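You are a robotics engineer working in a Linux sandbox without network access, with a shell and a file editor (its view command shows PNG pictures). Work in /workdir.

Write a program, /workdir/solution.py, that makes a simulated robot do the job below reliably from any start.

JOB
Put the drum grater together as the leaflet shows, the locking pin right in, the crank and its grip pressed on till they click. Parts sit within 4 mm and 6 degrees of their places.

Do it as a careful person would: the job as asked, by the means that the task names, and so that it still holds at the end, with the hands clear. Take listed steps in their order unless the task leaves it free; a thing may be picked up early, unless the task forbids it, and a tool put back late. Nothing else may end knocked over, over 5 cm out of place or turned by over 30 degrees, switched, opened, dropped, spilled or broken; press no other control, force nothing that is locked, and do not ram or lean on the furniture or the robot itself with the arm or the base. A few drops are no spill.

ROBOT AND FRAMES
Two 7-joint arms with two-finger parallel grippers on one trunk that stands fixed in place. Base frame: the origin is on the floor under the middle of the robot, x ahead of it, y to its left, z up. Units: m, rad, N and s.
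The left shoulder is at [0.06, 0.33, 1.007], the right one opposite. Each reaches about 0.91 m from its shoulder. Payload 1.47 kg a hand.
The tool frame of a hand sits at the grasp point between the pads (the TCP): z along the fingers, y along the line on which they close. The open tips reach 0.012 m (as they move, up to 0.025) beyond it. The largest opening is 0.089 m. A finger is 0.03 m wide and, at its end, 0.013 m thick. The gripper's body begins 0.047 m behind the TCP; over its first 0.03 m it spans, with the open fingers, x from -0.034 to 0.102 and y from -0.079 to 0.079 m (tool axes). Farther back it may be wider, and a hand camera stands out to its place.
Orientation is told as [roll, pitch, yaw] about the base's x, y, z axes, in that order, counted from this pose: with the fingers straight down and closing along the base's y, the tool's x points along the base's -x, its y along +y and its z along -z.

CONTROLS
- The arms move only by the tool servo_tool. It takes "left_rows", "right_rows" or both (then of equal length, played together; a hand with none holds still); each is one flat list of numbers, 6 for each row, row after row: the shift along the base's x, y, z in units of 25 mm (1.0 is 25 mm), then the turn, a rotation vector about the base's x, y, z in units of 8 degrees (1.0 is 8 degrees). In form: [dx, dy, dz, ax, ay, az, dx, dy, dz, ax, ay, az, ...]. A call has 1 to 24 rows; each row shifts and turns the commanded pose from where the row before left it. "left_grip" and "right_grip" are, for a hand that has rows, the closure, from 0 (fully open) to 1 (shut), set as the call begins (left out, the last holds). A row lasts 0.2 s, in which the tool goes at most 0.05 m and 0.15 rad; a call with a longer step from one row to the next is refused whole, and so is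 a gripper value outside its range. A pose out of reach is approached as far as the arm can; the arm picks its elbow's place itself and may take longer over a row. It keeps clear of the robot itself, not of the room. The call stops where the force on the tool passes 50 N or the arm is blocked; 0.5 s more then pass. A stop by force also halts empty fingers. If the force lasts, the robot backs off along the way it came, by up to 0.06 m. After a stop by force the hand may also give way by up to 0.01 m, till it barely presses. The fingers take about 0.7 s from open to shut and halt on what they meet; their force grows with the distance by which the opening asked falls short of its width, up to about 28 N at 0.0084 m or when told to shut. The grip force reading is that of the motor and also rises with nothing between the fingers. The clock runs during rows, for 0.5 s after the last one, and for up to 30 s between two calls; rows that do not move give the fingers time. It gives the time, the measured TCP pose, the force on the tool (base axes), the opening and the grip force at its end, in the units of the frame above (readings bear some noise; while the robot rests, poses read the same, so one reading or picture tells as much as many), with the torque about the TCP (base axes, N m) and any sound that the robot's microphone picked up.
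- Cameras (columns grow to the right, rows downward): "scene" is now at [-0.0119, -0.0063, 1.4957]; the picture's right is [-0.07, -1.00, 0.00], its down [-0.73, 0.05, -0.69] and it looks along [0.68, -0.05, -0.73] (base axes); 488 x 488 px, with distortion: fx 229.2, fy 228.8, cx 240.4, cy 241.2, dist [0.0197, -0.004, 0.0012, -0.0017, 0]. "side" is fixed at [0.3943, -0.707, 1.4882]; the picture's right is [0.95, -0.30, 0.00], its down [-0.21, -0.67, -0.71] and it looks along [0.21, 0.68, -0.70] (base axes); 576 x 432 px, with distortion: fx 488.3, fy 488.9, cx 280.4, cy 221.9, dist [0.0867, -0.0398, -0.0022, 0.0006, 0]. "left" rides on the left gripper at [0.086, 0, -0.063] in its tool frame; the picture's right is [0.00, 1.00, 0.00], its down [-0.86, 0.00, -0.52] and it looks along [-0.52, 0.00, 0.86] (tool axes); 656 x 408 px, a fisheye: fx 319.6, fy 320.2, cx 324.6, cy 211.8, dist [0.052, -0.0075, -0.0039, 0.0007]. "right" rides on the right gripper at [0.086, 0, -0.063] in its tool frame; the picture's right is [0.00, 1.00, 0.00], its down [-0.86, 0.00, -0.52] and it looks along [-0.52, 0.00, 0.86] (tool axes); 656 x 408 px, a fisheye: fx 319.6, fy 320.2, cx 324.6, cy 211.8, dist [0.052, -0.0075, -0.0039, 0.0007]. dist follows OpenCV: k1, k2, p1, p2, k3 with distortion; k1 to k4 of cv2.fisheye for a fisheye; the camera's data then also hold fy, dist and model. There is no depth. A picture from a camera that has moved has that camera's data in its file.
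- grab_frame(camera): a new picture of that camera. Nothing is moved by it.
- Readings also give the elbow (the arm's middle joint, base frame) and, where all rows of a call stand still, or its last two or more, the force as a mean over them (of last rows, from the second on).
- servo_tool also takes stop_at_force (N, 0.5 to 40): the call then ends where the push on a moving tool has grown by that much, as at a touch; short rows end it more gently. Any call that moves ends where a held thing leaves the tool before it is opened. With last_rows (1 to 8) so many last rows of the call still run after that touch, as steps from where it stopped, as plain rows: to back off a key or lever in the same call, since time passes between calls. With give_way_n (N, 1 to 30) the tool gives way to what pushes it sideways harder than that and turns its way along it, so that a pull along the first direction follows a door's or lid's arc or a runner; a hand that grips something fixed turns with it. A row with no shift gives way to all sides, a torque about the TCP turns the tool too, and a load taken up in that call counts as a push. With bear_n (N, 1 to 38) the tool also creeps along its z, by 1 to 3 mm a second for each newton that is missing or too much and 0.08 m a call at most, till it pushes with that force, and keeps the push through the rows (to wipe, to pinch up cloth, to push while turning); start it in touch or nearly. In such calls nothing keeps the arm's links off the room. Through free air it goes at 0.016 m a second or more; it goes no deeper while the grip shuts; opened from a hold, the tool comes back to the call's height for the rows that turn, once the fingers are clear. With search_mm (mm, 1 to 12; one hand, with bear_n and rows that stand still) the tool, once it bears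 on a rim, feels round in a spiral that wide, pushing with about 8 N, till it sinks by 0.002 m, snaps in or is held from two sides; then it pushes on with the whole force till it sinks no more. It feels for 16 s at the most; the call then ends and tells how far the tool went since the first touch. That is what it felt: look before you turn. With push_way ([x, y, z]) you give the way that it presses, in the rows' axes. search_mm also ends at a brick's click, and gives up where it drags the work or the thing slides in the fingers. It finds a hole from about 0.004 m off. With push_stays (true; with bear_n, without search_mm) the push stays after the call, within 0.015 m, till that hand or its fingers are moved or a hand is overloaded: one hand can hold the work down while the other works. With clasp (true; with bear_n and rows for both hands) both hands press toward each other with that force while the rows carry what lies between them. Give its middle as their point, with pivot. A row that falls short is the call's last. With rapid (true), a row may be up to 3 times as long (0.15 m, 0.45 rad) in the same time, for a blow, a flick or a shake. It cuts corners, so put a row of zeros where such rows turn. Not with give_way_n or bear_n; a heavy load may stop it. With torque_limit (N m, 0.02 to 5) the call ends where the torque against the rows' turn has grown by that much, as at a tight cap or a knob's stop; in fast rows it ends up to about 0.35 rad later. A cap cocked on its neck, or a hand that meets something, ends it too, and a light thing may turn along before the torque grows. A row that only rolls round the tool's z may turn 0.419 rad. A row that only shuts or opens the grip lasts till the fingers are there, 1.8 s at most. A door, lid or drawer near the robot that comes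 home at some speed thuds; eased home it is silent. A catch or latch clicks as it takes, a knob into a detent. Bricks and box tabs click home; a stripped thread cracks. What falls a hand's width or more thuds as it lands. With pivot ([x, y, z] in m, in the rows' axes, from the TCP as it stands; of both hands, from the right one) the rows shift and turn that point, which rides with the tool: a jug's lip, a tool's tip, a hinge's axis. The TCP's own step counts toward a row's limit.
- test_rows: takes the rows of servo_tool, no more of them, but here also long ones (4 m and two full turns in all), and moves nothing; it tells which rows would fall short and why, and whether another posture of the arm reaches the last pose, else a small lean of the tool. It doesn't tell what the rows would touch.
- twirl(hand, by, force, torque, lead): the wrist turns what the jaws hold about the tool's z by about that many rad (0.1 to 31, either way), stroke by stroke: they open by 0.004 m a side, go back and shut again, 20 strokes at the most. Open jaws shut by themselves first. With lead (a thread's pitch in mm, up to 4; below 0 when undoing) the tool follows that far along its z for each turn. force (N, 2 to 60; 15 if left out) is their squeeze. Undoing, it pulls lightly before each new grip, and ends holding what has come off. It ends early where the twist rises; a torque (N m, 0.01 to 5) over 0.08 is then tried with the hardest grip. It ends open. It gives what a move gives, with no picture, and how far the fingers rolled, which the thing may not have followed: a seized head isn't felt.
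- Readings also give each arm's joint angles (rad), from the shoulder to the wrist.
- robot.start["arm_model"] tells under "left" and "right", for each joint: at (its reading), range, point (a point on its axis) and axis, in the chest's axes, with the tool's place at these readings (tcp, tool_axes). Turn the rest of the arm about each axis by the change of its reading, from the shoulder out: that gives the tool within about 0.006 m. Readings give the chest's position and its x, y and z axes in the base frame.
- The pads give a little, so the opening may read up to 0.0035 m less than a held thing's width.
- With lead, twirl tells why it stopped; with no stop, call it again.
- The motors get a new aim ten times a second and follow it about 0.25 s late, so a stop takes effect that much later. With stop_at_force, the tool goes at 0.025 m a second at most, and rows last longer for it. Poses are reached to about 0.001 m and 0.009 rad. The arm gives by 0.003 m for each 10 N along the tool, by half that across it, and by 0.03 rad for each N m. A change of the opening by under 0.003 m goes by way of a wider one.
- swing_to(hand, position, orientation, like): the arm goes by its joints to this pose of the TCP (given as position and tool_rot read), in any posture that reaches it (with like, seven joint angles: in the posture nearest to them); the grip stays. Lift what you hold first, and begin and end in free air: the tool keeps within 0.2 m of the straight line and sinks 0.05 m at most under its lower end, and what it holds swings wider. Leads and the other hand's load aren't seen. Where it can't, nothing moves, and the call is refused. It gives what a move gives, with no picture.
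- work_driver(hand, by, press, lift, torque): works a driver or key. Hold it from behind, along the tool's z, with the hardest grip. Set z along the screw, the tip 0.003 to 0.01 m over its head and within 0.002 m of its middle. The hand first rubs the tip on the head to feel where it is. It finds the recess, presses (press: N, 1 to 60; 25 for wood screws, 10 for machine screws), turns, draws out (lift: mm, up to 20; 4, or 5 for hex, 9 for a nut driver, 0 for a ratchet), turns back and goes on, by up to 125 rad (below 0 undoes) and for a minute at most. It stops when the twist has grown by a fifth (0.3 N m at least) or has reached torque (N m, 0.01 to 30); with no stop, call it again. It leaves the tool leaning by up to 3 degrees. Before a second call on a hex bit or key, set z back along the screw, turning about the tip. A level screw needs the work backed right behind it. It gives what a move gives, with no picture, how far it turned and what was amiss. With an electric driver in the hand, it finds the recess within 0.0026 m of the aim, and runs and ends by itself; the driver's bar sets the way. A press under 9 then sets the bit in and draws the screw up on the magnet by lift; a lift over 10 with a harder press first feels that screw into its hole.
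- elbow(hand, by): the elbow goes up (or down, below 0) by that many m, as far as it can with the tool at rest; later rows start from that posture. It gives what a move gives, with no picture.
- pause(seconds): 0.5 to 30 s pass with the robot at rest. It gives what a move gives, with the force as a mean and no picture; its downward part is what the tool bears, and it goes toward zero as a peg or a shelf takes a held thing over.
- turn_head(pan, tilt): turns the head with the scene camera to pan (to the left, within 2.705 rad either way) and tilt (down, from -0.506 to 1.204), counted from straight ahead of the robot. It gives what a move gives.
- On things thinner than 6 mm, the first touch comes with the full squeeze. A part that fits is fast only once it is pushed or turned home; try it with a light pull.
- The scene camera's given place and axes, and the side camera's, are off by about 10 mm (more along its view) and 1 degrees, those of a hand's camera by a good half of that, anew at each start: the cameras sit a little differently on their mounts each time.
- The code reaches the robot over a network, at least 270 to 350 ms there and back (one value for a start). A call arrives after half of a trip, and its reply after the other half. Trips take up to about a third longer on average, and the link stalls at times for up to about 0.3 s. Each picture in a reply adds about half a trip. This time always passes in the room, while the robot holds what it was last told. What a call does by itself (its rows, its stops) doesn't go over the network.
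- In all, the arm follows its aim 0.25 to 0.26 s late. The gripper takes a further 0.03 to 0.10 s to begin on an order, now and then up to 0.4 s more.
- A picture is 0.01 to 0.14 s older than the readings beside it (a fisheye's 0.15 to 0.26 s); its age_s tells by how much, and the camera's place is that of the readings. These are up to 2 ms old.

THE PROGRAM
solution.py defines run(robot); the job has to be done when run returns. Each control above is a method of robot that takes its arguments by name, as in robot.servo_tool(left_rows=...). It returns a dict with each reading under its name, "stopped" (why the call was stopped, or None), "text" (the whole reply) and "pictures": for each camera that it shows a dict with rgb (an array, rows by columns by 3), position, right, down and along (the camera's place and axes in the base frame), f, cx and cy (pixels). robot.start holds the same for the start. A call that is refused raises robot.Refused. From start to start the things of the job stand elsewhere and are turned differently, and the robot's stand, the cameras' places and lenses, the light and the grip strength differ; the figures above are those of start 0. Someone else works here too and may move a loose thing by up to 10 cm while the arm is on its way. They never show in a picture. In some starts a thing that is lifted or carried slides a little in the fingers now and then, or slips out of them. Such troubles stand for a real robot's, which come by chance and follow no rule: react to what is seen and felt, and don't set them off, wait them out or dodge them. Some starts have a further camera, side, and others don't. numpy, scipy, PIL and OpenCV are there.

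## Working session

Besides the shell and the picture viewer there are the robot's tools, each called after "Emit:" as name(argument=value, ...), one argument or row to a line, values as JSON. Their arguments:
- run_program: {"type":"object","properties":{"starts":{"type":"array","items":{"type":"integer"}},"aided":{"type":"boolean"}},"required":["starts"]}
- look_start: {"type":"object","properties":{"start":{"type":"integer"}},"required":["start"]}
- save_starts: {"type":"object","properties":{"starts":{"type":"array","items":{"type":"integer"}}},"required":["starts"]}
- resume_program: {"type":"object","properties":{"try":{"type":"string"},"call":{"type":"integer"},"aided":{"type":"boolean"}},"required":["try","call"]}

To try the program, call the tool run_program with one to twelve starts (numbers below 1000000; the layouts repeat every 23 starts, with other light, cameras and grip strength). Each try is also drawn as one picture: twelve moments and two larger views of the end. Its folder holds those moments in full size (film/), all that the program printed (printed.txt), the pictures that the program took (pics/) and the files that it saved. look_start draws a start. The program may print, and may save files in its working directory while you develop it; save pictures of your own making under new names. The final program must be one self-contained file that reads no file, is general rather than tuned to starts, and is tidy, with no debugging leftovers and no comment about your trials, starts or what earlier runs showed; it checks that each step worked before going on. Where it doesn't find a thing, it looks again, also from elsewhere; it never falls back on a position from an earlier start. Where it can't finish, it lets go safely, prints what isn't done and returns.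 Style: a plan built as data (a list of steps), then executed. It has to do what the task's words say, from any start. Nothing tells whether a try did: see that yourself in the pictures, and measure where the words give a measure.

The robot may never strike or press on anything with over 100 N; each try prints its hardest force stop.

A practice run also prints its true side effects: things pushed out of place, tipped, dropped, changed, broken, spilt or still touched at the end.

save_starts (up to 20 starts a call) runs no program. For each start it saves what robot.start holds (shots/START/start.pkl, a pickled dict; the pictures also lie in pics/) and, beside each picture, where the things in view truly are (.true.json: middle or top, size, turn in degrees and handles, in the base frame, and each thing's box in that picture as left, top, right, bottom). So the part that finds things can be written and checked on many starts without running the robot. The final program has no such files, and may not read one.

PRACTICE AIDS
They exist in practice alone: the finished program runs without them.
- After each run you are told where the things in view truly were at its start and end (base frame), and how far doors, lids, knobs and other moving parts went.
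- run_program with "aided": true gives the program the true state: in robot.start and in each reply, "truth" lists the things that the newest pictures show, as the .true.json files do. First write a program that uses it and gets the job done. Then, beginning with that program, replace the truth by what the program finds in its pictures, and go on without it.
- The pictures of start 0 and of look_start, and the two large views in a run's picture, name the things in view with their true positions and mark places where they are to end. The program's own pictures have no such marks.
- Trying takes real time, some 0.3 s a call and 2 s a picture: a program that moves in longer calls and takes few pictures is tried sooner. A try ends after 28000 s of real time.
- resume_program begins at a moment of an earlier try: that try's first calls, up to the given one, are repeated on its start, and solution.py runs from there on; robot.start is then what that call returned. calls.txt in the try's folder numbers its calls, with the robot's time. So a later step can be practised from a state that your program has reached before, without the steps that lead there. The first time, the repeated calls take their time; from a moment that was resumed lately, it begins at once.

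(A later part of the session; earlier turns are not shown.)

```bash
cd /workdir; cat src/e_parts.py src/f_scene.py
```

```text
# ------------------------------------------------------------------- parts

@dataclass
class Grasp:
    """The tool in the part's frame: as it closes (pick) and once the pads have squared the part (hold)."""
    pick: np.ndarray
    hold: np.ndarray
    width: float
    opening: float
    cost: float


def pinches(spots, azimuths, width, bites, tilts=range(-180, 180, 15), rolls=(0, -12, 12, -24, 24),
            place=np.eye(4), cost=0):
    """Grasps with the pads on a spot and the tips a bite beyond it; first listed is best."""
    found = []
    for spot, azimuth, bite, tilt, roll in itertools.product(spots, azimuths, bites, tilts, rolls):
        pads, back = place @ tool(np.array(spot) * MM, azimuth, tilt), at(0, 0, bite - tip_depth(width * MM) / MM)
        price = (cost + 0.03 * length(np.subtract(spot, spots[0])) + 0.12 * (bites[0] - bite)
                 + (3 + abs(roll) / 6 if roll else 0))
        opening = min(OPEN, (width + 14 + 0.7 * abs(roll)) * MM)
        found.append(Grasp(pads @ rx(roll) @ back, pads @ back, width * MM, opening, price))
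    return found


@dataclass
class Part:
    """How a part can lie, look and be held.

    rests: (turn, yaw span) of the ways it lies still, the usual one first;
    twins: turns that leave it the same; double: a turn that leaves it nearly so;
    cores: inner points that show its colour; holes: (frame, radius) of its dark spots.
    """
    name: str
    rests: list
    grasps: list
    twins: list = field(default_factory=lambda: [np.eye(4)])
    double: np.ndarray = None
    colour: str = None
    cores: tuple = ()
    holes: tuple = ()

    def __post_init__(self):
        self.shape = SHAPES[self.name]
        self.rests = [(self.resting(turned), span) for turned, span in self.rests]

    def resting(self, turned):
        """The part turned so, with its middle over the origin and its lowest point at height 0."""
        turned = frame(axes=turned[:3, :3])
        x, y, _ = apply(turned, self.shape.middle)
        return shifted(turned, [-x, -y, -apply(turned, self.shape.points)[:, 2].min()])

    @cached_property
    def picks(self):
        return np.array([grasp.pick for grasp in self.grasps])

    @cached_property
    def holds(self):
        return np.array([grasp.hold for grasp in self.grasps])

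    @cached_property
    def costs(self):
        return np.array([grasp.cost for grasp in self.grasps])


UPRIGHT = np.eye(4)
HALF_TURNS = [rz(0), rz(180)]
SQUARE = (0, 90, 180, 270)
SPINS = [rx(degrees) for degrees in range(0, 360, 10)]
HUB = np.array([0, 0, 31]) * MM
KEYS = [Grasp(pose, pose, 0, 0, 0) for pose in (tool(np.array([24, 0, 45.6]) * MM, way) for way in SQUARE)]

PARTS = {part.name: part for part in [
    Part("foot", [(UPRIGHT, 360)],
         pinches([(24, 0, 33)], SQUARE, 48, (10, 4), range(-45, 46, 15), (0,))),
    Part("tub", [(UPRIGHT, 180)],
         pinches([(0, 0, 42), (0, 20, 42), (0, -20, 42)], (90, 270), 56, (12, 6)), HALF_TURNS),
    Part("column", [(UPRIGHT, 90)],
         pinches([(0, 0, 81)], SQUARE, 30, (13, 4)), HALF_TURNS, double=rz(90),
         holes=[(rz(way) @ at(0, -15, 79.5) @ rx(90), 4.5) for way in (0, 180)]),
    Part("housing", [(UPRIGHT, 360)],
         pinches([(0, 0, 111)], SQUARE, 43.6, (10, 5)), double=rz(180),
         colour="teal", cores=[(30, 0, 66), (-25, 0, 80), (0, 0, 100), (0, 0, 25)]),
    Part("pin", [(UPRIGHT, 360)],
         pinches([(-26, 0, 0)], (180,), 15.2, (1.5,), (-18,))
         + pinches([(-23, 0, 0)], (0, 180), 15.2, (1.5,), (0, 18), cost=1), SPINS,
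         double=about([-23 * MM, 0, 0], rz(180)), colour="red", cores=[(-35, 0, 0), (-23, 0, 0), (-11, 0, 0)]),
    Part("drum", [(UPRIGHT, 360)],
         pinches([(-63, 0, 0)], (180,), 46.6, (13.5,), (0, -15))
         + pinches([(-15, 0, 0)], (0, 180), 46.6, (10,), range(-45, 46, 15), cost=1), SPINS,
         double=about([-15 * MM, 0, 0], rz(180))),
    Part("crank", [(rx(90), 360), (rx(-90), 360)],
         [grasp for side in (90, -90) for way in (-side, side) for grasp in pinches(
             [(-4.8, 4 * np.sign(side), 0)], (way,), 11, (8.5, 4), range(-30, 31, 15), place=rx(-side),
             cost=2 * (way == side))],
         [about(HUB, spin) for spin in SPINS], colour="grey", cores=[(-5, 0, 0), (-8, 0, 31), (-5, 0, -31)]),
    Part("grip", [(UPRIGHT, 180)],
         pinches([(5.2, 0, 0)], (0,), 23.2, (4.7,), (-15,))
         + pinches([(0, 0, 0)], (0, 180), 23.2, (4.7,), (0, 15), cost=1), SPINS, double=rz(180),
         colour="yellow", cores=[(0, 0, 0), (10, 0, 0), (-8, 0, 3)], holes=[(at(-19, 0, 0) @ ry(-90), 4.7)]),
    Part("hopper", [(UPRIGHT, 180)],
         pinches([(0, 0, 28), (15, 0, 28), (-15, 0, 28)], (0, 180), 58, (10, 5)), HALF_TURNS),
    Part("pusher", [(UPRIGHT, 90)],
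         pinches([(0, 0, 71)], range(0, 360, 30), 23, (10, 5)), [rz(way) for way in SQUARE],
         colour="orange", cores=[(0, 0, 15), (0, 0, 40), (0, 0, 68)]),
]}


def tinted(part, pose, views):
    """The share of the part's core points that show its colour."""
    votes = []
    for view in views if part.colour else ():
        pixels = view.pixel(apply(pose, np.array(part.cores) * MM))
        votes.extend(sample(view.painted[part.colour], pixels[view.shows(pixels)]))
    return np.mean(votes) if votes else 1


def hollowness(part, pose, views):
    """The evidence that dark spots lie where the part's holes should."""
    ring = np.array([rz(way)[:3, 0] for way in range(0, 360, 45)])
    total = 0
    for (place, radius), view in itertools.product(part.holes, views):
        hole = pose @ place
        sight = view.eye - hole[:3, 3]
        facing = unit(sight) @ hole[:3, 2]
        pixels = view.pixel(apply(hole, np.vstack([0.3 * ring, 1.9 * ring]) * radius * MM))
        if facing > 0.25 and view.shows(pixels).all():
            light = sample(view.rgb, pixels).sum(1)
            contrast = 1 - np.sort(light[:8])[:3].mean() / np.sort(light[8:])[2]
            total += (np.clip(contrast / 0.25, 0, 1) - 0.5) * facing * 12 / length(sight)
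    return total


# ------------------------------------------------------------------- scene

TRAYS = ("left tray", "right tray")
BELIEVABLE = 0.45


def shape_of(name):
    return SHAPES[name.split()[-1]]


def nearest_views(views, point, count=5):
    showing = [view for view in views if view.shows(view.pixel(point[None]))[0]] or views
    return sorted(showing, key=lambda view: length(view.eye - point))[:count]


def merit(part, guess):
    return guess.score * (0.5 + 0.5 * min(1, tinted(part, guess.pose, guess.views) / 0.7))


class Scene:
    """Where everything is believed to be."""

    def __init__(self, mounts):
        self.mounts = mounts
        self.poses = {}
        self.views = {}
        self.seats = {}
        self.footprints = []
        self.cradles = []

    def loose(self):
        return [name for name in PARTS if name in self.poses and name != "foot" and name not in self.seats]

    def pose(self, name):
        return self.poses["foot"] @ self.seats[name] if name in self.seats else self.poses[name]

    def clouds(self, skip=()):
        clouds = {name: apply(self.pose(name), shape_of(name).cloud)
                  for name in {*self.poses, *self.seats} if name not in skip}
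        return {name: cloud[cloud[:, 2] > TABLE + 2 * TRAY_FLOOR] if name in TRAYS else cloud
                for name, cloud in clouds.items()}

    def beyond_rim(self, places):
        """The distance of places from the nearest tray's rim; below 0 on a tray."""
        distances = []
        for name in TRAYS:
            pose = self.poses[name]
            outside = np.abs((places - pose[:2, 3]) @ pose[:2, :2]) - [0.111, 0.151]
            distances.append(np.linalg.norm(np.maximum(outside, 0), axis=-1) + np.minimum(outside.max(-1), 0))
        return np.min(distances, 0) - 0.017

    def floor(self, places):
        return TABLE + TRAY_FLOOR * (self.beyond_rim(places) < 0)

    def on_table(self, places):
        """How far places lie inside the hull of all that was seen standing on the table."""
        hull = cv2.convexHull(np.vstack(self.footprints).astype(np.float32))
        return np.array([cv2.pointPolygonTest(hull, (float(x), float(y)), True) for x, y in places])

    def assembly(self, skip=()):
        """The foot and the parts on it, as one shape."""
        members = {"foot": np.eye(4), **self.seats}
        return Shape(*[apply(seat, rings) for name, seat in members.items() for rings in SHAPES[name].lofts
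                       if name not in skip and not SHAPES[name].clear], step=3.5 * MM)

    def take_in(self, views):
        """Finds the trays, the leaflet and the foot, and calibrates the cameras on them."""
        atlas = Atlas(views, (0.3, -0.75), (1.15, 0.65), 5 * MM)
        level, ahead = np.zeros(atlas.size, bool), atlas.places()[..., 0]
        trays = [pose for _, pose in atlas.match(SHAPES["tray"], UPRIGHT, 180, level, ahead < 0.95, 2)]
        behind = ahead - np.mean([pose[0, 3] for pose in trays]) - 0.24
        found = dict(zip(TRAYS, sorted(trays, key=lambda pose: -pose[1, 3])))
        found["foot"] = atlas.match(SHAPES["foot"], UPRIGHT, 360, level, behind < -0.03, 1)[0][1]
        guesses = {name: Guess(shape_of(name), pose, views) for name, pose in found.items()}
        fit(list(guesses.values()), (8, 8, 6, 4, 3, 2, 1.5), self.mounts)
        pose = atlas.match(SHAPES["leaflet"], rz(-20), 40, level, np.abs(behind) < 0.13, 1)[0][1]
        guesses["leaflet"] = Guess(SHAPES["leaflet"], pose, views)
        fit([guesses["leaflet"]], (8, 6, 4, 3, 2))
        for view in views:
            view.remask()
        for name, guess in guesses.items():
            if guess.score < BELIEVABLE:
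                raise Setback(f"the {name} was not found")
        for name, guess in guesses.items():
            self.poses[name], self.views[name] = guess.pose, views

    def calibrate(self, views):
        """Refines the cameras and all poses together, and notes the table's known extent."""
        guesses = {name: Guess(shape_of(name), pose, nearest_views(views, pose[:3, 3], 8))
                   for name, pose in self.poses.items() if name != "leaflet"}
        fit(list(guesses.values()), (2, 1.5, 1.1, 0.9), self.mounts)
        for name, guess in guesses.items():
            self.poses[name] = guess.pose
            cloud = apply(guess.pose, guess.shape.cloud)
            self.footprints.append(cloud[cloud[:, 2] < TABLE + 0.015, :2])
        self.cradles = [self.poses[name][:2, 3] for name in ("drum", "grip") if name in self.poses]

    def atlas(self, views, around=None, reach=0.15):
        far = self.poses["leaflet"][0, 3] + 0.1
        low, high = ((0.33, -0.72), (far, 0.66)) if around is None else (around[:2] - reach, around[:2] + reach)
        return Atlas(views, low, high, 2.5 * MM)

    def candidates(self, name, atlas, rests):
        """Poses in which the part might lie, going by the atlas."""
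        part, places = PARTS[name], atlas.places()
        leaflet = self.poses["leaflet"]
        local = (places - leaflet[:2, 3]) @ leaflet[:2, :2]
        allowed = (local[..., 0] < 0) | (np.abs(local[..., 1]) > 0.21)
        if part.colour:
            height = np.mean(apply(rests[0][0], np.array(part.cores) * MM)[:, 2])
            painted = (atlas.painted(part.colour, TABLE + height) > 0.45).astype(np.uint8)
            allowed &= cv2.dilate(painted, np.ones((int(2 * part.shape.radius / atlas.cell),) * 2)) > 0
        raised = self.beyond_rim(places) < 0
        return [pose for rest, span in rests for score, pose in atlas.match(part.shape, rest, span, raised, allowed, 3)
                if score > 0]

    def best_fit(self, name, poses, views):
        """The best of these poses once fitted, with the part's double ruled in or out."""
        part = PARTS[name]
        guesses = [Guess(part.shape, pose, nearest_views(views, apply(pose, part.shape.middle))) for pose in poses]
        for guess in guesses:
            fit([guess], (4, 2.5, 1.5, 1))
        best = max(guesses, key=lambda guess: merit(part, guess))
        if part.double is None:
            return best
        pair = [Guess(part.shape, best.pose @ turned, best.views) for turned in (np.eye(4), part.double)]
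        if abs(pair[1].pose[2, 3] - best.pose[2, 3]) > MM or angle(pair[1].pose[2, :3], best.pose[2, :3]) > 5:
            return best
        fit(pair, (2, 1.3, 0.9, 0.9))
        return max(pair, key=lambda guess: guess.evidence + hollowness(part, guess.pose, guess.views))

    def find(self, name, atlas):
        """Searches the atlas for a loose part, and tells whether it is there."""
        part = PARTS[name]
        poses = self.candidates(name, atlas, part.rests)
        best = self.best_fit(name, poses, atlas.views) if poses else None
        if best is None or merit(part, best) < BELIEVABLE:
            self.poses.pop(name, None)
            return False
        self.poses[name], self.views[name] = best.pose, atlas.views
        return True

    def confirm(self, name, view):
        """Refines a part's pose from a near view, and tells whether it lies about where it was."""
        part, before = PARTS[name], self.poses[name]
        still = Guess(part.shape, before, [view], slack=(1.5, 1.5, 0.01, 0.01, 0.01, 1.5))
        fit([still], (3, 2, 1.3, 1))
        if merit(part, still) < 0.55 or apart(still.pose, before)[0] > 3 * MM:
            others = self.candidates(name, self.atlas([view], before[:3, 3]), part.rests)
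            best = self.best_fit(name, [still.pose] + others, [view])
            if merit(part, best) < BELIEVABLE - 0.05:
                raise Setback(f"the {name} is not where it was")
            if length(best.centre - apply(before, part.shape.middle)) > 4 * MM or best.score > still.score + 0.15:
                self.poses[name], self.views[name] = best.pose, [view]
                return False
        self.views[name] = self.views[name] + [view]
        self.poses[name] = self.best_fit(name, [before], self.views[name]).pose
        return apart(self.poses[name], before)[1] < 15

    def fit_assembly(self, views, covers=(), skip=()):
        """Refines the foot's pose from the foot and all that is on it."""
        triangles = [apply(pose, SHAPES[name].triangles) for name, pose in covers if not SHAPES[name].clear]
        guess = Guess(self.assembly(skip), self.poses["foot"], views, slack=(2, 2, 0.01, 0.01, 0.01, 1),
                      covers=np.vstack(triangles + [np.zeros((0, 3, 3))]))
        fit([guess], (5, 3, 2, 1.3, 1))
        if guess.score > 0.35:
            self.poses["foot"] = guess.pose
        return guess

    def fit_held(self, name, hold, view):
        """The part's pose in the tool frame; it may have slid between the pads."""
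        part = PARTS[name]
        pads = np.array([0, 0, tip_depth(view.opening) - 0.012])
        slides = [np.eye(4)] + [at(x, 0, z) @ about(pads, ry(pitch)) for x, z, pitch in (
            (6, 0, 0), (-6, 0, 0), (0, 6, 0), (0, -5, 0), (0, 12, 0), (0, 0, 8), (0, 0, -8), (0, 0, 18), (0, 0, -18))]
        guesses = [Guess(part.shape, view.tool @ slide @ hold, [view], slack=(2, 0.5, 2, 0.7, 2, 1),
                         axes=view.tool[:3, :3], pivot=apply(inv(hold), pads)) for slide in slides]
        for guess in guesses:
            fit([guess], (6, 4, 3, 2, 1.3, 1))
        best = max(guesses, key=lambda guess: guess.score + 0.04 * (guess is guesses[0]))
        return inv(view.tool) @ best.pose, merit(part, best)

    def refit_foot(self, view):
        """Finds the foot again after it was slid to about where it is believed to be."""
        near = [self.poses["foot"] @ about([0.024, 0, 0], rz(yaw)) for yaw in (0, -6, 6)]
        guesses = [Guess(SHAPES["foot"], pose, [view]) for pose in near]
        fit(guesses, (8, 6, 4, 3, 2, 1.3, 1))
        best = max(guesses, key=lambda guess: guess.score)
        if best.score < BELIEVABLE - 0.05:
            raise Setback("the foot is not where it was slid to")
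        self.poses["foot"], self.views["foot"] = best.pose, [view]

    def sits(self, name, views):
        """Whether a part shows in its seat; the crank, which turns freely, is followed to where it hangs."""
        part, seat = PARTS[name], self.seats[name]
        covers = self.fit_assembly(views, covers=[(name, self.pose(name))] * (name != "crank"), skip=[name])
        foot, covers = self.poses["foot"], apply(self.poses["foot"], covers.shape.triangles)
        if name == "crank":
            guesses = [Guess(part.shape, foot @ seat @ twin, views, (4, 0.5, 0.5, 10, 0.5, 0.5), foot[:3, :3], covers, HUB)
                       for twin in part.twins]
            fit(guesses, (6, 4))
            guesses = sorted(guesses, key=lambda guess: -guess.score)[:4]
        else:
            guesses = [Guess(part.shape, foot @ seat, views, (1.5, 1.5, 1.5, 1.5, 1.5, 1.5), foot[:3, :3], covers)]
        fit(guesses, (4, 3, 2, 1.3, 1))
        best = max(guesses, key=lambda guess: guess.score)
        if name == "crank":
            self.seats[name] = inv(foot) @ best.pose
            return best.score > 0.35 and length(best.centre - apply(foot @ seat, HUB)) < 7 * MM
        return best.score > 0.35 and length(best.centre - apply(foot @ seat, part.shape.middle)) < 4 * MM
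```

```bash
cd /workdir; cat src/g_rig.py src/h_planner.py
```

```text
# --------------------------------------------------------------------- rig

FINGERS_DOWN = np.diag([-1.0, 1.0, -1.0])


class Rig:
    """The robot's controls in terms of poses. aim is each hand's commanded pose."""

    def __init__(self, robot):
        self.robot, self.reading, self.clicked = robot, robot.start, False
        self.aim = {hand: self.pose(hand) for hand in HANDS}
        self.mounts = {hand: np.eye(4) for hand in HANDS}

    def pose(self, hand):
        turned = Rotation.from_euler("xyz", self.reading[hand + "_tool_rot"]).as_matrix()
        return frame(self.reading[hand + "_position"], turned @ FINGERS_DOWN)

    def opening(self, hand):
        return min(OPEN, max(0, self.reading[hand + "_grip_width"]))

    def twist(self, hand):
        return np.degrees(self.reading[hand + "_joint angles"][6])

    def force(self, hand):
        return np.array(self.reading[hand + "_ft_force"])

    def call(self, control, **arguments):
        """Runs a control, and tells whether it was stopped early."""
        try:
            self.reading = getattr(self.robot, control)(**arguments)
        except self.robot.Refused as refusal:
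            raise Setback(f"{control} was refused: {refusal}") from None
        self.clicked |= any(text.startswith("heard") and ("snap" in text or "click" in text)
                            for text in self.reading["text"].splitlines())
        return self.reading["stopped"]

    def rows(self, hand, poses):
        return [float(value) for before, after in zip([self.aim[hand], *poses], poses)
                for value in np.r_[(after - before)[:3, 3] / 0.025, rotvec(after @ inv(before)) / np.radians(8)]]

    def follow(self, paths, opening=None, **options):
        """Plays a path for each given hand together, and tells why they stopped, if they did."""
        count = max(len(poses) for poses in paths.values())
        paths = {hand: [*poses, *[poses[-1]] * (count - len(poses))] for hand, poses in paths.items()}
        if opening is not None:
            options.update({hand + "_grip": float(np.clip(1 - opening / OPEN, 0, 1)) for hand in paths})
        for first in range(0, count, 24):
            piece = {hand: poses[first:first + 24] for hand, poses in paths.items()}
            stopped = self.call("servo_tool", **{hand + "_rows": self.rows(hand, piece[hand]) for hand in piece},
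                                **options)
            yielding = stopped or "bear_n" in options or "give_way_n" in options
            for hand in piece:
                self.aim[hand] = self.pose(hand) if yielding else piece[hand][-1]
            if stopped and "left the tool" in stopped:
                raise Setback("the part slipped out of the fingers")
            if stopped:
                return stopped
        return None

    def go(self, hand, goal, step=0.02, **options):
        return self.follow({hand: line(self.aim[hand], goal, step)}, **options)

    def stay(self, hand, rows=1, **options):
        return self.follow({hand: [self.aim[hand]] * rows}, **options)

    def reaches(self, hand, poses):
        picked = np.unique(np.linspace(0, len(poses) - 1, 24).round().astype(int))
        try:
            reply = self.robot.test_rows(**{hand + "_rows": self.rows(hand, [poses[i] for i in picked])})
        except self.robot.Refused:
            return False
        return "fall short" not in reply["text"]

    def unwind(self, hand, pose):
        """Takes the pose by the joints, in the arm's plain elbow-up posture."""
        angles = Rotation.from_matrix(pose[:3, :3] @ FINGERS_DOWN).as_euler("xyz")
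        self.call("swing_to", hand=hand, position=pose[:3, 3].tolist(), orientation=angles.tolist(),
                  like=[0, 0, 0, 1.8, 0, 1.2, float(np.radians(wrist(hand, pose)[1]))])
        self.aim[hand] = self.pose(hand)

    def look(self, *hands):
        """A view from each given hand, once the arms have settled."""
        self.call("pause", seconds=0.5)
        views = []
        for hand in hands:
            self.aim[hand] = self.pose(hand)
            views.append(self.view(hand, self.robot.grab_frame(camera=hand)))
        return views

    def view(self, hand, reply):
        return View(reply["pictures"][hand], hand, self.pose(hand), self.opening(hand), self.mounts)


# ----------------------------------------------------------------- planner

STANDOFF = 65
LIFT = 0.02
BLOCKER_COST = 6


@dataclass
class Move:
    """A hand's way of taking a part to a target; entry leads from there back to where it lines up."""
    part: str
    hand: str
    grasp: Grasp
    target: np.ndarray
    entry: np.ndarray
    cost: float
    blockers: set
    sweep: list
    final: bool = False


def backed(poses, millimetres):
    return poses @ at(0, 0, -millimetres)


def worst_strain(hand, *poses):
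    return np.max([strain(hand, each) for each in poses], 0)


class Planner:
    """Chooses hands, grasps, spots and routes that are in reach and clear of everything."""

    def __init__(self, scene):
        self.scene = scene
        self.failures = Counter()

    def hits(self, sweep, clouds, close=()):
        """The things that a sweep comes too near; those named close may be passed narrowly."""
        def margin(name):
            return MM * (1.2 if name in close else 15 if name == "leaflet" else 3 if name in TRAYS else 6)
        return {name for name, cloud in clouds.items() if gap(sweep, cloud, margin(name)) < margin(name)}

    def scrapes(self, hand, pose, width):
        return lowest(arm_sweep(hand, [pose], width)) < self.scene.floor(pose[:2, 3]) + MM

    def pick_sweep(self, hand, pose, grasp):
        return (arm_sweep(hand, [backed(pose, back) for back in (STANDOFF, 40, 20, 0)], grasp.opening)
                + arm_sweep(hand, [shifted(pose, UP * LIFT)], grasp.width))

    def choose(self, name, pose, targets, prices, entry, hands=HANDS, fixed=(), accept=None, holding=None):
        """The cheapest move of a part from a pose (or from a hand that is holding it) to one of the targets."""
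        part, scene = PARTS[name], self.scene
        clouds = scene.clouds(skip=[name])
        movable = set(scene.loose()) - {name, *fixed}
        grasps, options = [holding] if holding else part.grasps, []
        for hand in hands:
            if holding:
                costs, holds, twists = np.zeros(1), holding.hold[None], np.zeros(1)
            else:
                picks, holds = pose @ part.picks, part.holds
                costs = part.costs + worst_strain(hand, picks, backed(picks, STANDOFF), shifted(picks, UP * LIFT))
                costs += [4 * self.failures[hand, id(grasp)] for grasp in grasps]
                twists = wrist(hand, picks)[1]
            usable = np.argsort(costs)[:min(150, np.isfinite(costs).sum())]
            places = targets @ holds[usable, None]
            total = (costs[usable, None] + prices + 0.003 * np.abs(wrist(hand, places)[1] - twists[usable, None])
                     + worst_strain(hand, places, shifted(places, entry), backed(places, 40)))
            options += [(total[g, t], hand, usable[g], t) for g in range(len(usable))
                        for t in np.argsort(total[g])[:40] if np.isfinite(total[g, t])]

        @cache
        def picking(hand, g):
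            if holding:
                return set(), []
            grasp, tool_pose = grasps[g], pose @ grasps[g].pick
            sweep = self.pick_sweep(hand, tool_pose, grasp)
            if self.scrapes(hand, tool_pose, grasp.width) or gap(sweep[:2], apply(pose, part.shape.cloud)) < MM:
                return {name}, []
            return self.hits(sweep, clouds), sweep

        acceptable = cache(lambda t: accept is None or accept(targets[t]))
        best, tried = None, 0
        for cost, hand, g, t in sorted(options):
            if (best and cost >= best.cost) or tried > 250:
                break
            blockers, sweep = picking(hand, g)
            place = targets[t] @ grasps[g].hold
            if not blockers <= movable or (best and cost + BLOCKER_COST * len(blockers) >= best.cost):
                continue
            tried += 1
            way_in = [shifted(place, entry * share) for share in (0, 0.2, 0.45, 0.7, 1)]
            way_in += [shifted(way_in[-1], UP * 0.04), backed(place, 20), backed(place, 45)]
            arm = arm_sweep(hand, way_in, grasps[g].width + MM)
            load = part_sweep(part.shape, np.array(way_in[:6]) @ inv(grasps[g].hold))
            blockers = (blockers | self.hits(arm, clouds, close=["foot", *scene.seats])
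                        | self.hits(load, {other: clouds[other] for other in scene.loose() if other != name}))
            cost += BLOCKER_COST * len(blockers)
            if (blockers <= movable and (not best or cost < best.cost)
                    and not self.scrapes(hand, place, grasps[g].width) and acceptable(t)):
                best = Move(name, hand, grasps[g], targets[t], entry, cost, blockers, sweep + arm + load)
        return best

    def seat(self, step):
        return self.scene.pose(step.on) @ step.seat

    def to_seat(self, step, pose):
        """The move that takes a part from this pose straight to its seat."""
        entry = self.scene.poses["foot"][:3, :3] @ step.way * -step.run * MM
        move = self.choose(step.part, pose, self.seat(step) @ np.array(PARTS[step.part].twins), 0, entry, step.hands)
        return move and replace(move, final=True)

    def spots(self, name, rest, keep_out):
        """Free poses on the table or a tray for a part, with a price for each."""
        scene = self.scene
        cloud = apply(rest, SHAPES[name].cloud)
        spread = np.hypot(cloud[:, 0], cloud[:, 1])
        base = spread[cloud[:, 2] < 0.012].max()
        places = np.mgrid[0.42:0.8:0.025, -0.55:0.56:0.025].reshape(2, -1).T
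        taken = [points[:, :2] for points in scene.clouds(skip=[name, *TRAYS]).values()]
        room = cKDTree(np.vstack(taken + scene.cradles)).query(places)[0] - spread.max()
        prices = (2 * np.maximum(1 - room / 0.09, 0) ** 2 + 8 * np.maximum(places[:, 0] - 0.62, 0)
                  + 2 * np.linalg.norm(places - scene.poses[name][:2, 3], axis=1))
        free = (room > 0.02) & (np.abs(scene.beyond_rim(places)) > base + 0.008) & (scene.on_table(places) > base)
        outline = np.vstack([apply(rz(yaw), cloud[::7]) for yaw in range(0, 360, 45)])
        found = []
        for i in sorted(np.flatnonzero(free), key=prices.__getitem__):
            spot = np.r_[places[i], scene.floor(places[i])]
            if len(found) < 30 and all(length(spot - other) > 0.03 for other, _ in found) \
                    and gap(keep_out, outline + spot) > 0.015:
                found.append((spot, prices[i]))
        return [(frame(spot) @ rz(yaw) @ rest, price) for spot, price in found for yaw in range(0, 360, 30)]

    def to_spot(self, name, rests, keep_out=(), pose=None, **options):
        """The move that sets a part down somewhere free."""
        spots = [spot for rest in rests for spot in self.spots(name, rest, keep_out)]
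        if not spots:
            return None
        targets, prices = (np.array(column) for column in zip(*spots))
        return self.choose(name, self.scene.poses[name] if pose is None else pose, targets, prices, UP * 0.025,
                           **options)

    def unblocking(self, move, keep_out=(), fixed=()):
        """The move itself if nothing is in its way, else one that clears the way for it."""
        if not move.blockers:
            return move
        name, keep_out, fixed = min(move.blockers), [*keep_out, *move.sweep], [*fixed, move.part]
        aside = self.to_spot(name, [PARTS[name].resting(self.scene.poses[name])], keep_out, fixed=fixed)
        if aside is None:
            raise Setback(f"the {name} is in the way of the {move.part} and can't be moved")
        return self.unblocking(aside, keep_out, fixed)

    def next_move(self, step):
        """The next move towards seating a part: to its seat, or to where it can be taken anew."""
        name = step.part

        def handy(target):
            onward = self.to_seat(step, target)
            return onward is not None and onward.cost < 12

        move = (self.to_seat(step, self.scene.poses[name])
                or self.to_spot(name, [PARTS[name].rests[0][0]], accept=handy))
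        if move is None:
            raise Setback(f"no grasp takes the {name} to its place")
        return self.unblocking(move)

    def awkwardness(self, feet, steps):
        """How hard the assembly is for the arms with the foot at these poses."""
        total = np.zeros(len(feet))
        for step in steps:
            part = PARTS[step.part]
            seat = step.seat if step.on == "foot" else next(s.seat for s in steps if s.part == step.on) @ step.seat
            tools = (seat @ np.array(part.twins)[:, None] @ part.holds[part.costs == 0]).reshape(-1, 4, 4)
            tools = tools[tools[:, 2, 2] < -0.85]
            lined_up = shifted(tools, np.multiply(step.way, -step.run * MM))
            for hand in step.hands:
                cost = worst_strain(hand, *(feet[:, None] @ each for each in (tools, lined_up, backed(tools, 40))))
                total += np.minimum(cost.min(1), 12 if len(step.hands) > 1 else 100) / len(step.hands)
        return total

    def work_spots(self, steps):
        """Poses for the foot between the trays, best first, each with its cost."""
        scene, now = self.scene, self.scene.poses["foot"]
        middle = np.mean([scene.poses[name][1, 3] for name in TRAYS])
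        feet = [frame([x, middle + y, TABLE]) @ rz(yaw) for x in np.arange(0.48, 0.72, 0.02)
                for y in np.arange(-0.06, 0.061, 0.02) for yaw in (-110, -100, -90, -80, -70)]
        outline = SHAPES["foot"].lofts[0][0]
        feet = [pose for pose in feet if scene.on_table(apply(pose, outline[::3])[:, :2]).min() > -0.005
                and scene.beyond_rim(apply(pose, outline)[:, :2]).min() > 0.02]
        costs = self.awkwardness(np.array([now] + feet), steps)
        costs[1:] += [4 + 3 * apart(now, pose)[0] + abs(heading(pose) + 90) / 30 for pose in feet]
        return sorted(zip(costs, [now] + feet), key=lambda spot: spot[0])

    def foot_move(self, steps):
        """The move that slides the foot to a work spot, and its path; None if it stands well."""
        scene, now = self.scene, self.scene.poses["foot"]
        spots = self.work_spots(steps)
        if spots[0][1] is now:
            return None, []
        clouds, movable = scene.clouds(skip=["foot"]), set(scene.loose())
        outline, best = SHAPES["foot"].lofts[0][0], (None, [])
        for grasps in (KEYS, PARTS["foot"].grasps):
            for cost, goal in spots[:25]:
                if grasps is not KEYS:
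                    goal = frame(goal[:3, 3], now[:3, :3])
                for via in (goal, frame(goal[:3, 3], now[:3, :3]), frame(now[:3, 3], goal[:3, :3])):
                    path = np.array([now] + line(now, via, 0.008, 0.08) + line(via, goal, 0.008, 0.08))
                    rims = np.vstack([apply(pose, outline) for pose in path[2:]])[:, :2]
                    if scene.beyond_rim(rims).min() < min(0.008, scene.beyond_rim(apply(now, outline)[:, :2]).min()):
                        continue
                    price = cost + 0.01 * len(path)
                    for hand, grasp in itertools.product(HANDS, grasps):
                        tools = path @ grasp.hold
                        total = price + grasp.cost + 4 * self.failures[hand, id(grasp)] + worst_strain(
                            hand, tools, backed(tools, STANDOFF)).max()
                        if (total >= (best[0].cost if best[0] else np.inf)
                                or np.abs(np.unwrap(wrist(hand, tools)[1], period=360)).max() > 160
                                or grasps is not KEYS and gap(self.pick_sweep(hand, tools[0], grasp)[:2],
                                                              apply(now, SHAPES["foot"].cloud)) < MM):
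                            continue
                        sweep = arm_sweep(hand, tools[::3], grasp.opening) + part_sweep(SHAPES["foot"], path[2::2])
                        blockers = self.hits(sweep, clouds) - set(TRAYS)
                        total += BLOCKER_COST * len(blockers)
                        if blockers <= movable and (not best[0] or total < best[0].cost):
                            best = Move("foot", hand, grasp, goal, UP, total, blockers, sweep, True), path
            if best[0]:
                return best
        raise Setback("the foot can't be brought within reach")

    def routes(self, hand, start, twist, goal, opening, load=None):
        """Paths over the things on the table, the one that suits the wrist first."""
        name, hold = load or (None, None)
        clouds = self.scene.clouds(skip=[name]).values()

        def clearance(poses):
            sweep = arm_sweep(hand, poses, opening) + (part_sweep(SHAPES[name], poses @ hold) if load else [])
            return min([gap(sweep, cloud) for cloud in clouds] + [lowest(sweep) - TABLE])

        def route(long_way):
            tries = []
            for height in np.arange(max(start[2, 3], goal[2, 3], 0 if load else TABLE + 0.16), 1.25, 0.025):
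                up, over = (shifted(pose, UP * (height - pose[2, 3])) for pose in (start, goal))
                legs = [pulled_in(hand, leg) for leg in (
                    line(start, up, 0.025), line(up, over, 0.04, 0.135, long_way), line(over, goal, 0.02))]
                room = min(clearance(legs[1]) - 0.02, clearance(np.concatenate([legs[0], legs[2]])) - 0.004)
                tries.append((room - 0.01 * height, np.concatenate(legs)))
                if room > 0 or len(tries) > 8:
                    break
            poses = max(tries, key=lambda tried: tried[0])[1]
            return [pose for before, after in zip([start, *poses], poses) for pose in line(before, after, 0.048, 0.145)]

        short = route(False)
        twists = np.unwrap([twist, *wrist(hand, np.array(short))[1]], period=360)
        if abs(twists[-1]) < 184:
            yield short
        if abs(twists[-1]) > 165:
            yield route(True)
        if abs(twists[-1]) >= 184:
            yield short
```

```bash
cd /workdir; cat src/i_job.py
```

```text
# --------------------------------------------------------------------- job

@dataclass
class Step:
    """One picture of the leaflet.

    seat: where the part ends, in the frame of the part it goes on; way: how it goes in, in the foot's axes;
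    run and mouth: mm before the seat where it lines up and where it may first touch;
    force: the push (N) it may take; brace: a part that the other hand holds meanwhile.
    """
    part: str
    action: str = "insert"
    seat: np.ndarray = None
    on: str = "foot"
    way: tuple = (0, 0, -1)
    run: float = 0
    mouth: float = 0
    force: float = 10
    hands: tuple = HANDS
    click: bool = False
    brace: str = None
    finish: str = None


PLAN = [
    Step("foot", "slide"),
    Step("tub", seat=at(-58, 0, 16), run=40, mouth=6),
    Step("column", seat=at(24, 0, 16), run=44, mouth=28),
    Step("housing", seat=at(24, 0, 80), run=48, mouth=32),
    Step("pin", seat=at(24, -15, 95.5) @ rz(90), way=(0, 1, 0), run=72, mouth=47, force=7),
    Step("drum", seat=at(24.3, 0, 146.3), way=(1, 0, 0), run=126, mouth=82, force=8, hands=("left",)),
    Step("crank", seat=at(95, 0, 115.3), way=(-1, 0, 0), run=37, mouth=21, force=18, hands=("right",),
         click=True, brace="drum"),
    Step("grip", seat=at(20.4, 0, -31), on="crank", way=(-1, 0, 0), run=38, mouth=22, hands=("right",),
         click=True, finish="hang_crank"),
    Step("hopper", seat=at(24, 0, 187), run=30, mouth=13),
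    Step("pusher", seat=at(24, 0, 168), run=68, mouth=33),
]
STEPS = {step.part: step for step in PLAN}
ATTEMPTS = 5


def seeing(position, azimuth, tilt):
    """The tool pose that puts the hand's camera at this position."""
    pose = tool((0, 0, 0), azimuth, tilt)
    return shifted(pose, position - (pose @ CAMERA)[:3, 3])


SURVEY = [{hand: seeing(np.array([x, y * SIDE[hand], 1.11]), azimuth * SIDE[hand], tilt) for hand in HANDS}
          for x, y, azimuth, tilt in ((0.56, 0.15, -90, 31), (0.72, 0.15, -25, 35),
                                      (0.72, 0.42, 5, 35), (0.50, 0.42, 15, 35))]
HOME = SURVEY[-1]


def other(hand):
    return HANDS[1 - HANDS.index(hand)]


class Job:
    """Carries out the steps. loads maps a hand to the part it holds and that part's pose in the tool frame."""

    def __init__(self, robot):
        self.rig = Rig(robot)
        self.scene = Scene(self.rig.mounts)
        self.planner = Planner(self.scene)
        self.loads = {}
        self.first_views = [self.rig.view(hand, robot.start) for hand in HANDS]

    # moving about

    def route(self, hand, goal, opening, then=()):
        rig = self.rig
        for poses in self.planner.routes(hand, rig.aim[hand], rig.twist(hand), goal, max(opening, rig.opening(hand)),
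                                         self.loads.get(hand)):
            if rig.reaches(hand, [*poses, *then]):
                return poses
        return None

    def checked_route(self, hand, goal, opening, then=()):
        """A route that the arm can follow, if need be after unwinding it at the side."""
        poses = self.route(hand, goal, opening, then)
        if poses is None:
            aside = np.array([0.45, 0.33 * SIDE[hand], 1.05])
            retreat = self.route(hand, frame(aside, self.rig.aim[hand][:3, :3]), opening)
            if retreat:
                self.rig.follow({hand: retreat})
            else:
                self.rig.go(hand, pulled_in(hand, shifted(self.rig.aim[hand], UP * 0.1)))
            self.rig.unwind(hand, tool(aside, SIDE[hand] * np.clip(wrist(hand, goal)[1], -140, 140)))
            poses = self.route(hand, goal, opening, then)
        if poses is None:
            raise Setback(f"the {hand} arm can't get there")
        return poses

    def travel(self, goals, opening=None, then=()):
        """Takes hands to their goals over everything on the table."""
        paths = {hand: self.checked_route(hand, goal, opening or 0, then) for hand, goal in goals.items()}
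        stopped = self.rig.follow(paths, opening)
        for hand, goal in goals.items():
            metres, degrees = apart(self.rig.pose(hand), goal)
            if stopped or metres > 0.02 or degrees > 6:
                raise Setback(f"the {hand} hand did not arrive: {stopped}")
            if hand in self.loads and self.rig.opening(hand) < 4 * MM:
                raise Setback("the part slipped out of the fingers")

    def go_home(self, *hands):
        away = [hand for hand in hands if apart(self.rig.aim[hand], HOME[hand])[0] > 0.02]
        for hand in away:
            self.travel({hand: HOME[hand]})

    # looking

    def survey(self):
        """Looks the whole table over with both hands and finds all that is not yet assembled."""
        scene, views = self.scene, self.first_views
        self.first_views = []
        for goals in SURVEY:
            self.travel(goals, OPEN)
            views += self.rig.look(*HANDS)
        first = not scene.poses
        if not scene.seats:
            scene.take_in(views)
        atlas = scene.atlas(views)
        for name in PARTS:
            if name != "foot" and name not in scene.seats:
                scene.find(name, atlas)
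        if first:
            scene.calibrate(views)

    # handling parts

    def approach(self, move):
        """Brings the hand over the part, and tells whether the part still lies as the move expects."""
        self.go_home(other(move.hand))
        goal = self.scene.poses[move.part] @ move.grasp.pick
        self.travel({move.hand: backed(goal, STANDOFF)}, move.grasp.opening, [goal])
        return self.scene.confirm(move.part, *self.rig.look(move.hand))

    def close_on(self, hand, name, goal, grasp):
        """Goes down on a part and shuts the fingers on it."""
        rig = self.rig
        start = backed(goal, STANDOFF - 10)
        blocked = rig.follow({hand: line(rig.aim[hand], start, 0.005, 0.04) + line(start, goal, 0.005)},
                             stop_at_force=10)
        if not blocked:
            rig.stay(hand, opening=0)
            if abs(rig.opening(hand) - grasp.width) < 4 * MM + 0.15 * (grasp.opening - grasp.width):
                return
            rig.stay(hand, opening=grasp.opening)
        rig.go(hand, backed(rig.aim[hand], STANDOFF))
        raise Setback(f"the fingers did not get round the {name}")

    def pick(self, move):
        rig, goal = self.rig, self.scene.poses[move.part] @ move.grasp.pick
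        self.close_on(move.hand, move.part, goal, move.grasp)
        missed = (inv(rig.pose(move.hand)) @ goal)[:3, 3] * [1, 0, 1]
        self.loads[move.hand] = move.part, frame(missed) @ inv(move.grasp.hold)
        rig.go(move.hand, shifted(rig.aim[move.hand], UP * LIFT), 0.007)

    def line_up(self, move, target_now):
        """Carries the part before its target and corrects by sight; gives the tool's goal."""
        hand, name, rig = move.hand, move.part, self.rig
        for _ in range(3):
            view, = rig.look(hand)
            hold, score = self.scene.fit_held(name, self.loads[hand][1], view)
            if score < 0.33:
                raise Setback(f"the {name} can't be made out in the fingers")
            self.loads[hand] = name, hold
            if move.final:
                self.scene.fit_assembly([view], covers=[(name, view.tool @ hold)])
            goal = target_now() @ inv(hold)
            metres, degrees = apart(rig.aim[hand], shifted(goal, move.entry))
            if metres < 5 * MM and degrees < 4:
                break
            rig.go(hand, shifted(goal, move.entry), 0.005)
        return goal

    def carry(self, move):
        goal = move.target @ inv(self.loads[move.hand][1])
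        self.travel({move.hand: shifted(goal, move.entry)}, then=[goal])

    def push(self, hand, goal, entry, mouth, beyond, force):
        """Feeds the part in, slowly where it may touch; gives how many mm it ended short of the goal."""
        rig, left, poses = self.rig, length(entry) / MM, []
        way = -unit(entry)
        while left > -beyond:
            left = max(-beyond, left - (2 if abs(left - mouth) < 7 or left < 8 else 5))
            poses.append(shifted(goal, -way * left * MM))
        rig.follow({hand: line(rig.aim[hand], shifted(goal, entry), 0.003, 0.03) + poses}, stop_at_force=force)
        return (goal - rig.pose(hand))[:3, 3] @ way / MM

    def release(self, hand):
        """Opens as far as there is room, and draws back along the fingers."""
        rig, scene = self.rig, self.scene
        name, _ = self.loads.pop(hand)
        clouds = scene.clouds(skip=[name]).values()
        for room in (16, 11, 6.5):
            opening = min(OPEN, rig.opening(hand) + room * MM)
            sweep = arm_sweep(hand, [backed(rig.aim[hand], back) for back in (0, 20, 40)], opening)
            if min(gap(sweep, cloud) for cloud in clouds) > 2 * MM:
                break
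        rig.stay(hand, opening=opening)
        clear = backed(rig.aim[hand], 35)
        rig.follow({hand: line(rig.aim[hand], clear, 0.008) + line(clear, pulled_in(hand, backed(clear, 30)), 0.015)})

    def set_down(self, move):
        """Puts the held part on its spot."""
        self.carry(move)
        goal = self.line_up(move, lambda: move.target)
        self.push(move.hand, goal, move.entry, 0, 3, 5)
        self.scene.poses[move.part], self.scene.views[move.part] = move.target, []
        self.release(move.hand)

    def fetch(self, next_move):
        """Makes moves until the final one has its part under the hand."""
        for _ in range(12):
            move = next_move()
            if move is None:
                return None
            self.planner.failures[move.hand, id(move.grasp)] += 1
            still_there = self.approach(move)
            if still_there and move.part != "foot":
                self.pick(move)
            self.planner.failures[move.hand, id(move.grasp)] -= 1
            if still_there and move.final:
                return move
            if still_there:
                self.set_down(move)
        raise Setback("the parts keep being in the way")

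    # the steps

    def slide(self, step):
        """Slides the foot to where both arms can work on it, tub side to the left."""
        rig, scene, paths = self.rig, self.scene, []

        def next_move():
            move, paths[:] = self.planner.foot_move(PLAN[1:])
            return move and self.planner.unblocking(move)

        for _ in range(4):
            move = self.fetch(next_move)
            if move is None:
                return
            hand, grasp, goal = move.hand, move.grasp, scene.poses["foot"] @ move.grasp.hold
            if grasp.width:
                self.close_on(hand, "foot", goal, grasp)
            else:
                self.key_in(hand, goal)
            start = rig.aim[hand] @ inv(paths[0] @ grasp.hold)
            rig.follow({hand: [shifted(pose @ grasp.hold, (start @ pose - pose)[:3, 3] * UP) for pose in paths]})
            rig.stay(hand, 3, give_way_n=2)
            scene.poses["foot"] = rig.pose(hand) @ inv(grasp.hold)
            scene.poses["foot"] = frame([*scene.poses["foot"][:2, 3], TABLE]) @ rz(heading(scene.poses["foot"]))
            rig.stay(hand, opening=grasp.opening)
            rig.go(hand, backed(rig.aim[hand], 35), 0.005)
            rig.go(hand, backed(rig.aim[hand], 55), opening=OPEN)
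            scene.refit_foot(*rig.look(hand))
        raise Setback("the foot would not slide to its spot")

    def key_in(self, hand, goal):
        """Sets the shut fingers into the foot's socket, like a square key."""
        rig = self.rig
        rig.go(hand, backed(goal, 26), 0.005, stop_at_force=10)
        rig.stay(hand, 5, bear_n=15, search_mm=3)
        if rig.pose(hand)[2, 3] > goal[2, 3] + 4 * MM:
            rig.go(hand, backed(goal, STANDOFF))
            raise Setback("the fingers did not enter the foot's socket")
        rig.go(hand, backed(rig.aim[hand], 4), 0.002)

    def insert(self, step):
        """Fetches a part and pushes it home."""
        rig, scene, planner = self.rig, self.scene, self.planner
        if step.part not in scene.poses:
            raise Setback(f"the {step.part} was not found")
        move = self.fetch(lambda: planner.next_move(step))
        hand, twin = move.hand, inv(planner.seat(step)) @ move.target
        self.carry(move)
        if step.brace:
            self.brace(other(hand), step.brace)
        for _ in range(3):
            goal = self.line_up(move, lambda: planner.seat(step) @ twin)
            if self.home_in(step, hand, goal, move.entry):
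                break
            rig.go(hand, shifted(goal, move.entry), 0.005)
        else:
            raise Setback(f"the {step.part} would not go in")
        scene.seats[step.part] = inv(scene.poses["foot"]) @ planner.seat(step) @ (twin if step.brace else np.eye(4))
        if step.finish:
            getattr(self, step.finish)(hand)
        for holder in (hand, other(hand)):
            if holder in self.loads:
                self.release(holder)
        self.inspect(step, hand)

    def home_in(self, step, hand, goal, entry):
        """Pushes the lined-up part in, feeling for the hole if it catches; tells whether it is home."""
        rig, way = self.rig, -unit(entry)
        rig.clicked = False
        short = self.push(hand, goal, entry, step.mouth, 1.5, step.force)
        if short > 2.5 and not rig.clicked:
            rig.stay(hand, 3, bear_n=step.force, search_mm=4, push_way=way.tolist())
            short = (goal - rig.pose(hand))[:3, 3] @ way / MM
        if step.click and not rig.clicked and short < 2.5:
            rig.go(hand, shifted(rig.aim[hand], way * 5 * MM), 0.001, stop_at_force=step.force)
        return rig.clicked if step.click else short < 2.5

    def brace(self, hand, name):
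        """Takes hold of a seated part, so that it stays while another is pressed on it."""
        grasp = PARTS[name].grasps[0]
        goal = self.scene.pose(name) @ grasp.hold
        self.travel({hand: backed(goal, STANDOFF)}, grasp.opening, [goal])
        self.rig.look(hand)
        self.close_on(hand, name, goal, grasp)
        self.loads[hand] = name, inv(grasp.hold)

    def hang_crank(self, hand):
        """Turns the crank straight down by its grip, and tugs on it: that tests both catches and draws the drum home."""
        rig, scene = self.rig, self.scene
        foot, crank = scene.poses["foot"], scene.seats["crank"]
        hub, outward = apply(foot @ crank, HUB), foot[:3, 0]
        degrees = np.degrees(np.arctan2(crank[1, 2], crank[2, 2]))
        start = rig.aim[hand]
        grip = (start @ self.loads[hand][1])[:3, 3]
        poses = []
        for share in np.linspace(0, 1, int(abs(degrees) / 3) + 2):
            moved = apply(about(hub, turn(outward * np.radians(degrees * share))), grip)
            poses.append(shifted(about(grip, turn(outward * np.radians(np.clip(degrees, -25, 25) * share))) @ start,
                                 moved - grip))
        rig.follow({hand: poses}, stop_at_force=12)
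        held = rig.go(hand, shifted(rig.aim[hand], outward * 0.014), 0.001, stop_at_force=4)
        scene.seats["crank"] = STEPS["crank"].seat
        scene.seats["grip"] = STEPS["crank"].seat @ STEPS["grip"].seat
        rig.go(hand, shifted(rig.aim[hand], -outward * 0.002), 0.001)

    def inspect(self, step, hand):
        """Looks whether the part sits as it should."""
        rig, scene = self.rig, self.scene
        views = rig.look(hand)
        if step.brace:
            self.go_home(other(hand))
            views = []
            for y, azimuth in ((-45, -25), (45, 25)):
                self.travel({hand: scene.poses["foot"] @ seeing(np.array([215, y, 240]) * MM, azimuth, -12)}, OPEN)
                views += rig.look(hand)
        if not scene.sits(step.part, views):
            del scene.seats[step.part]
            raise Setback(f"the {step.part} does not sit right")

    # setbacks

    def let_go(self):
        """Puts down or lets go of whatever the hands hold."""
        for hand in HANDS:
            if hand not in self.loads:
                continue
            name, hold = self.loads[hand]
            if self.rig.opening(hand) < 4 * MM:
                del self.loads[hand]
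            elif name in self.scene.seats:
                self.release(hand)
        for hand, (name, hold) in list(self.loads.items()):
            holding = Grasp(inv(hold), inv(hold), self.rig.opening(hand), OPEN, 0)
            move = self.planner.to_spot(name, [rest for rest, _ in PARTS[name].rests], hands=[hand], holding=holding,
                                        fixed=self.scene.loose())
            self.carry(move)
            self.push(hand, move.target @ inv(hold), move.entry, 0, 15, 5)
            self.release(hand)

    def attempt(self, step):
        """Does a step; after a setback it lets go, looks the table over again and tries anew."""
        for tries in range(ATTEMPTS):
            try:
                if tries or not self.scene.poses:
                    self.let_go()
                    self.survey()
                getattr(self, step.action)(step)
                return True
            except Setback as setback:
                print(f"Setback with the {step.part}: {setback}")
        return False


def run(robot):
    job = Job(robot)
    left = list(PLAN)
    while left and job.attempt(left[0]):
        left.pop(0)
    try:
        job.let_go()
        job.go_home(*HANDS)
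    except Setback as setback:
        print(f"Could not clear the hands: {setback}")
    print("Not done: " + ", ".join(step.part for step in left) if left else "The grater is put together.")
```

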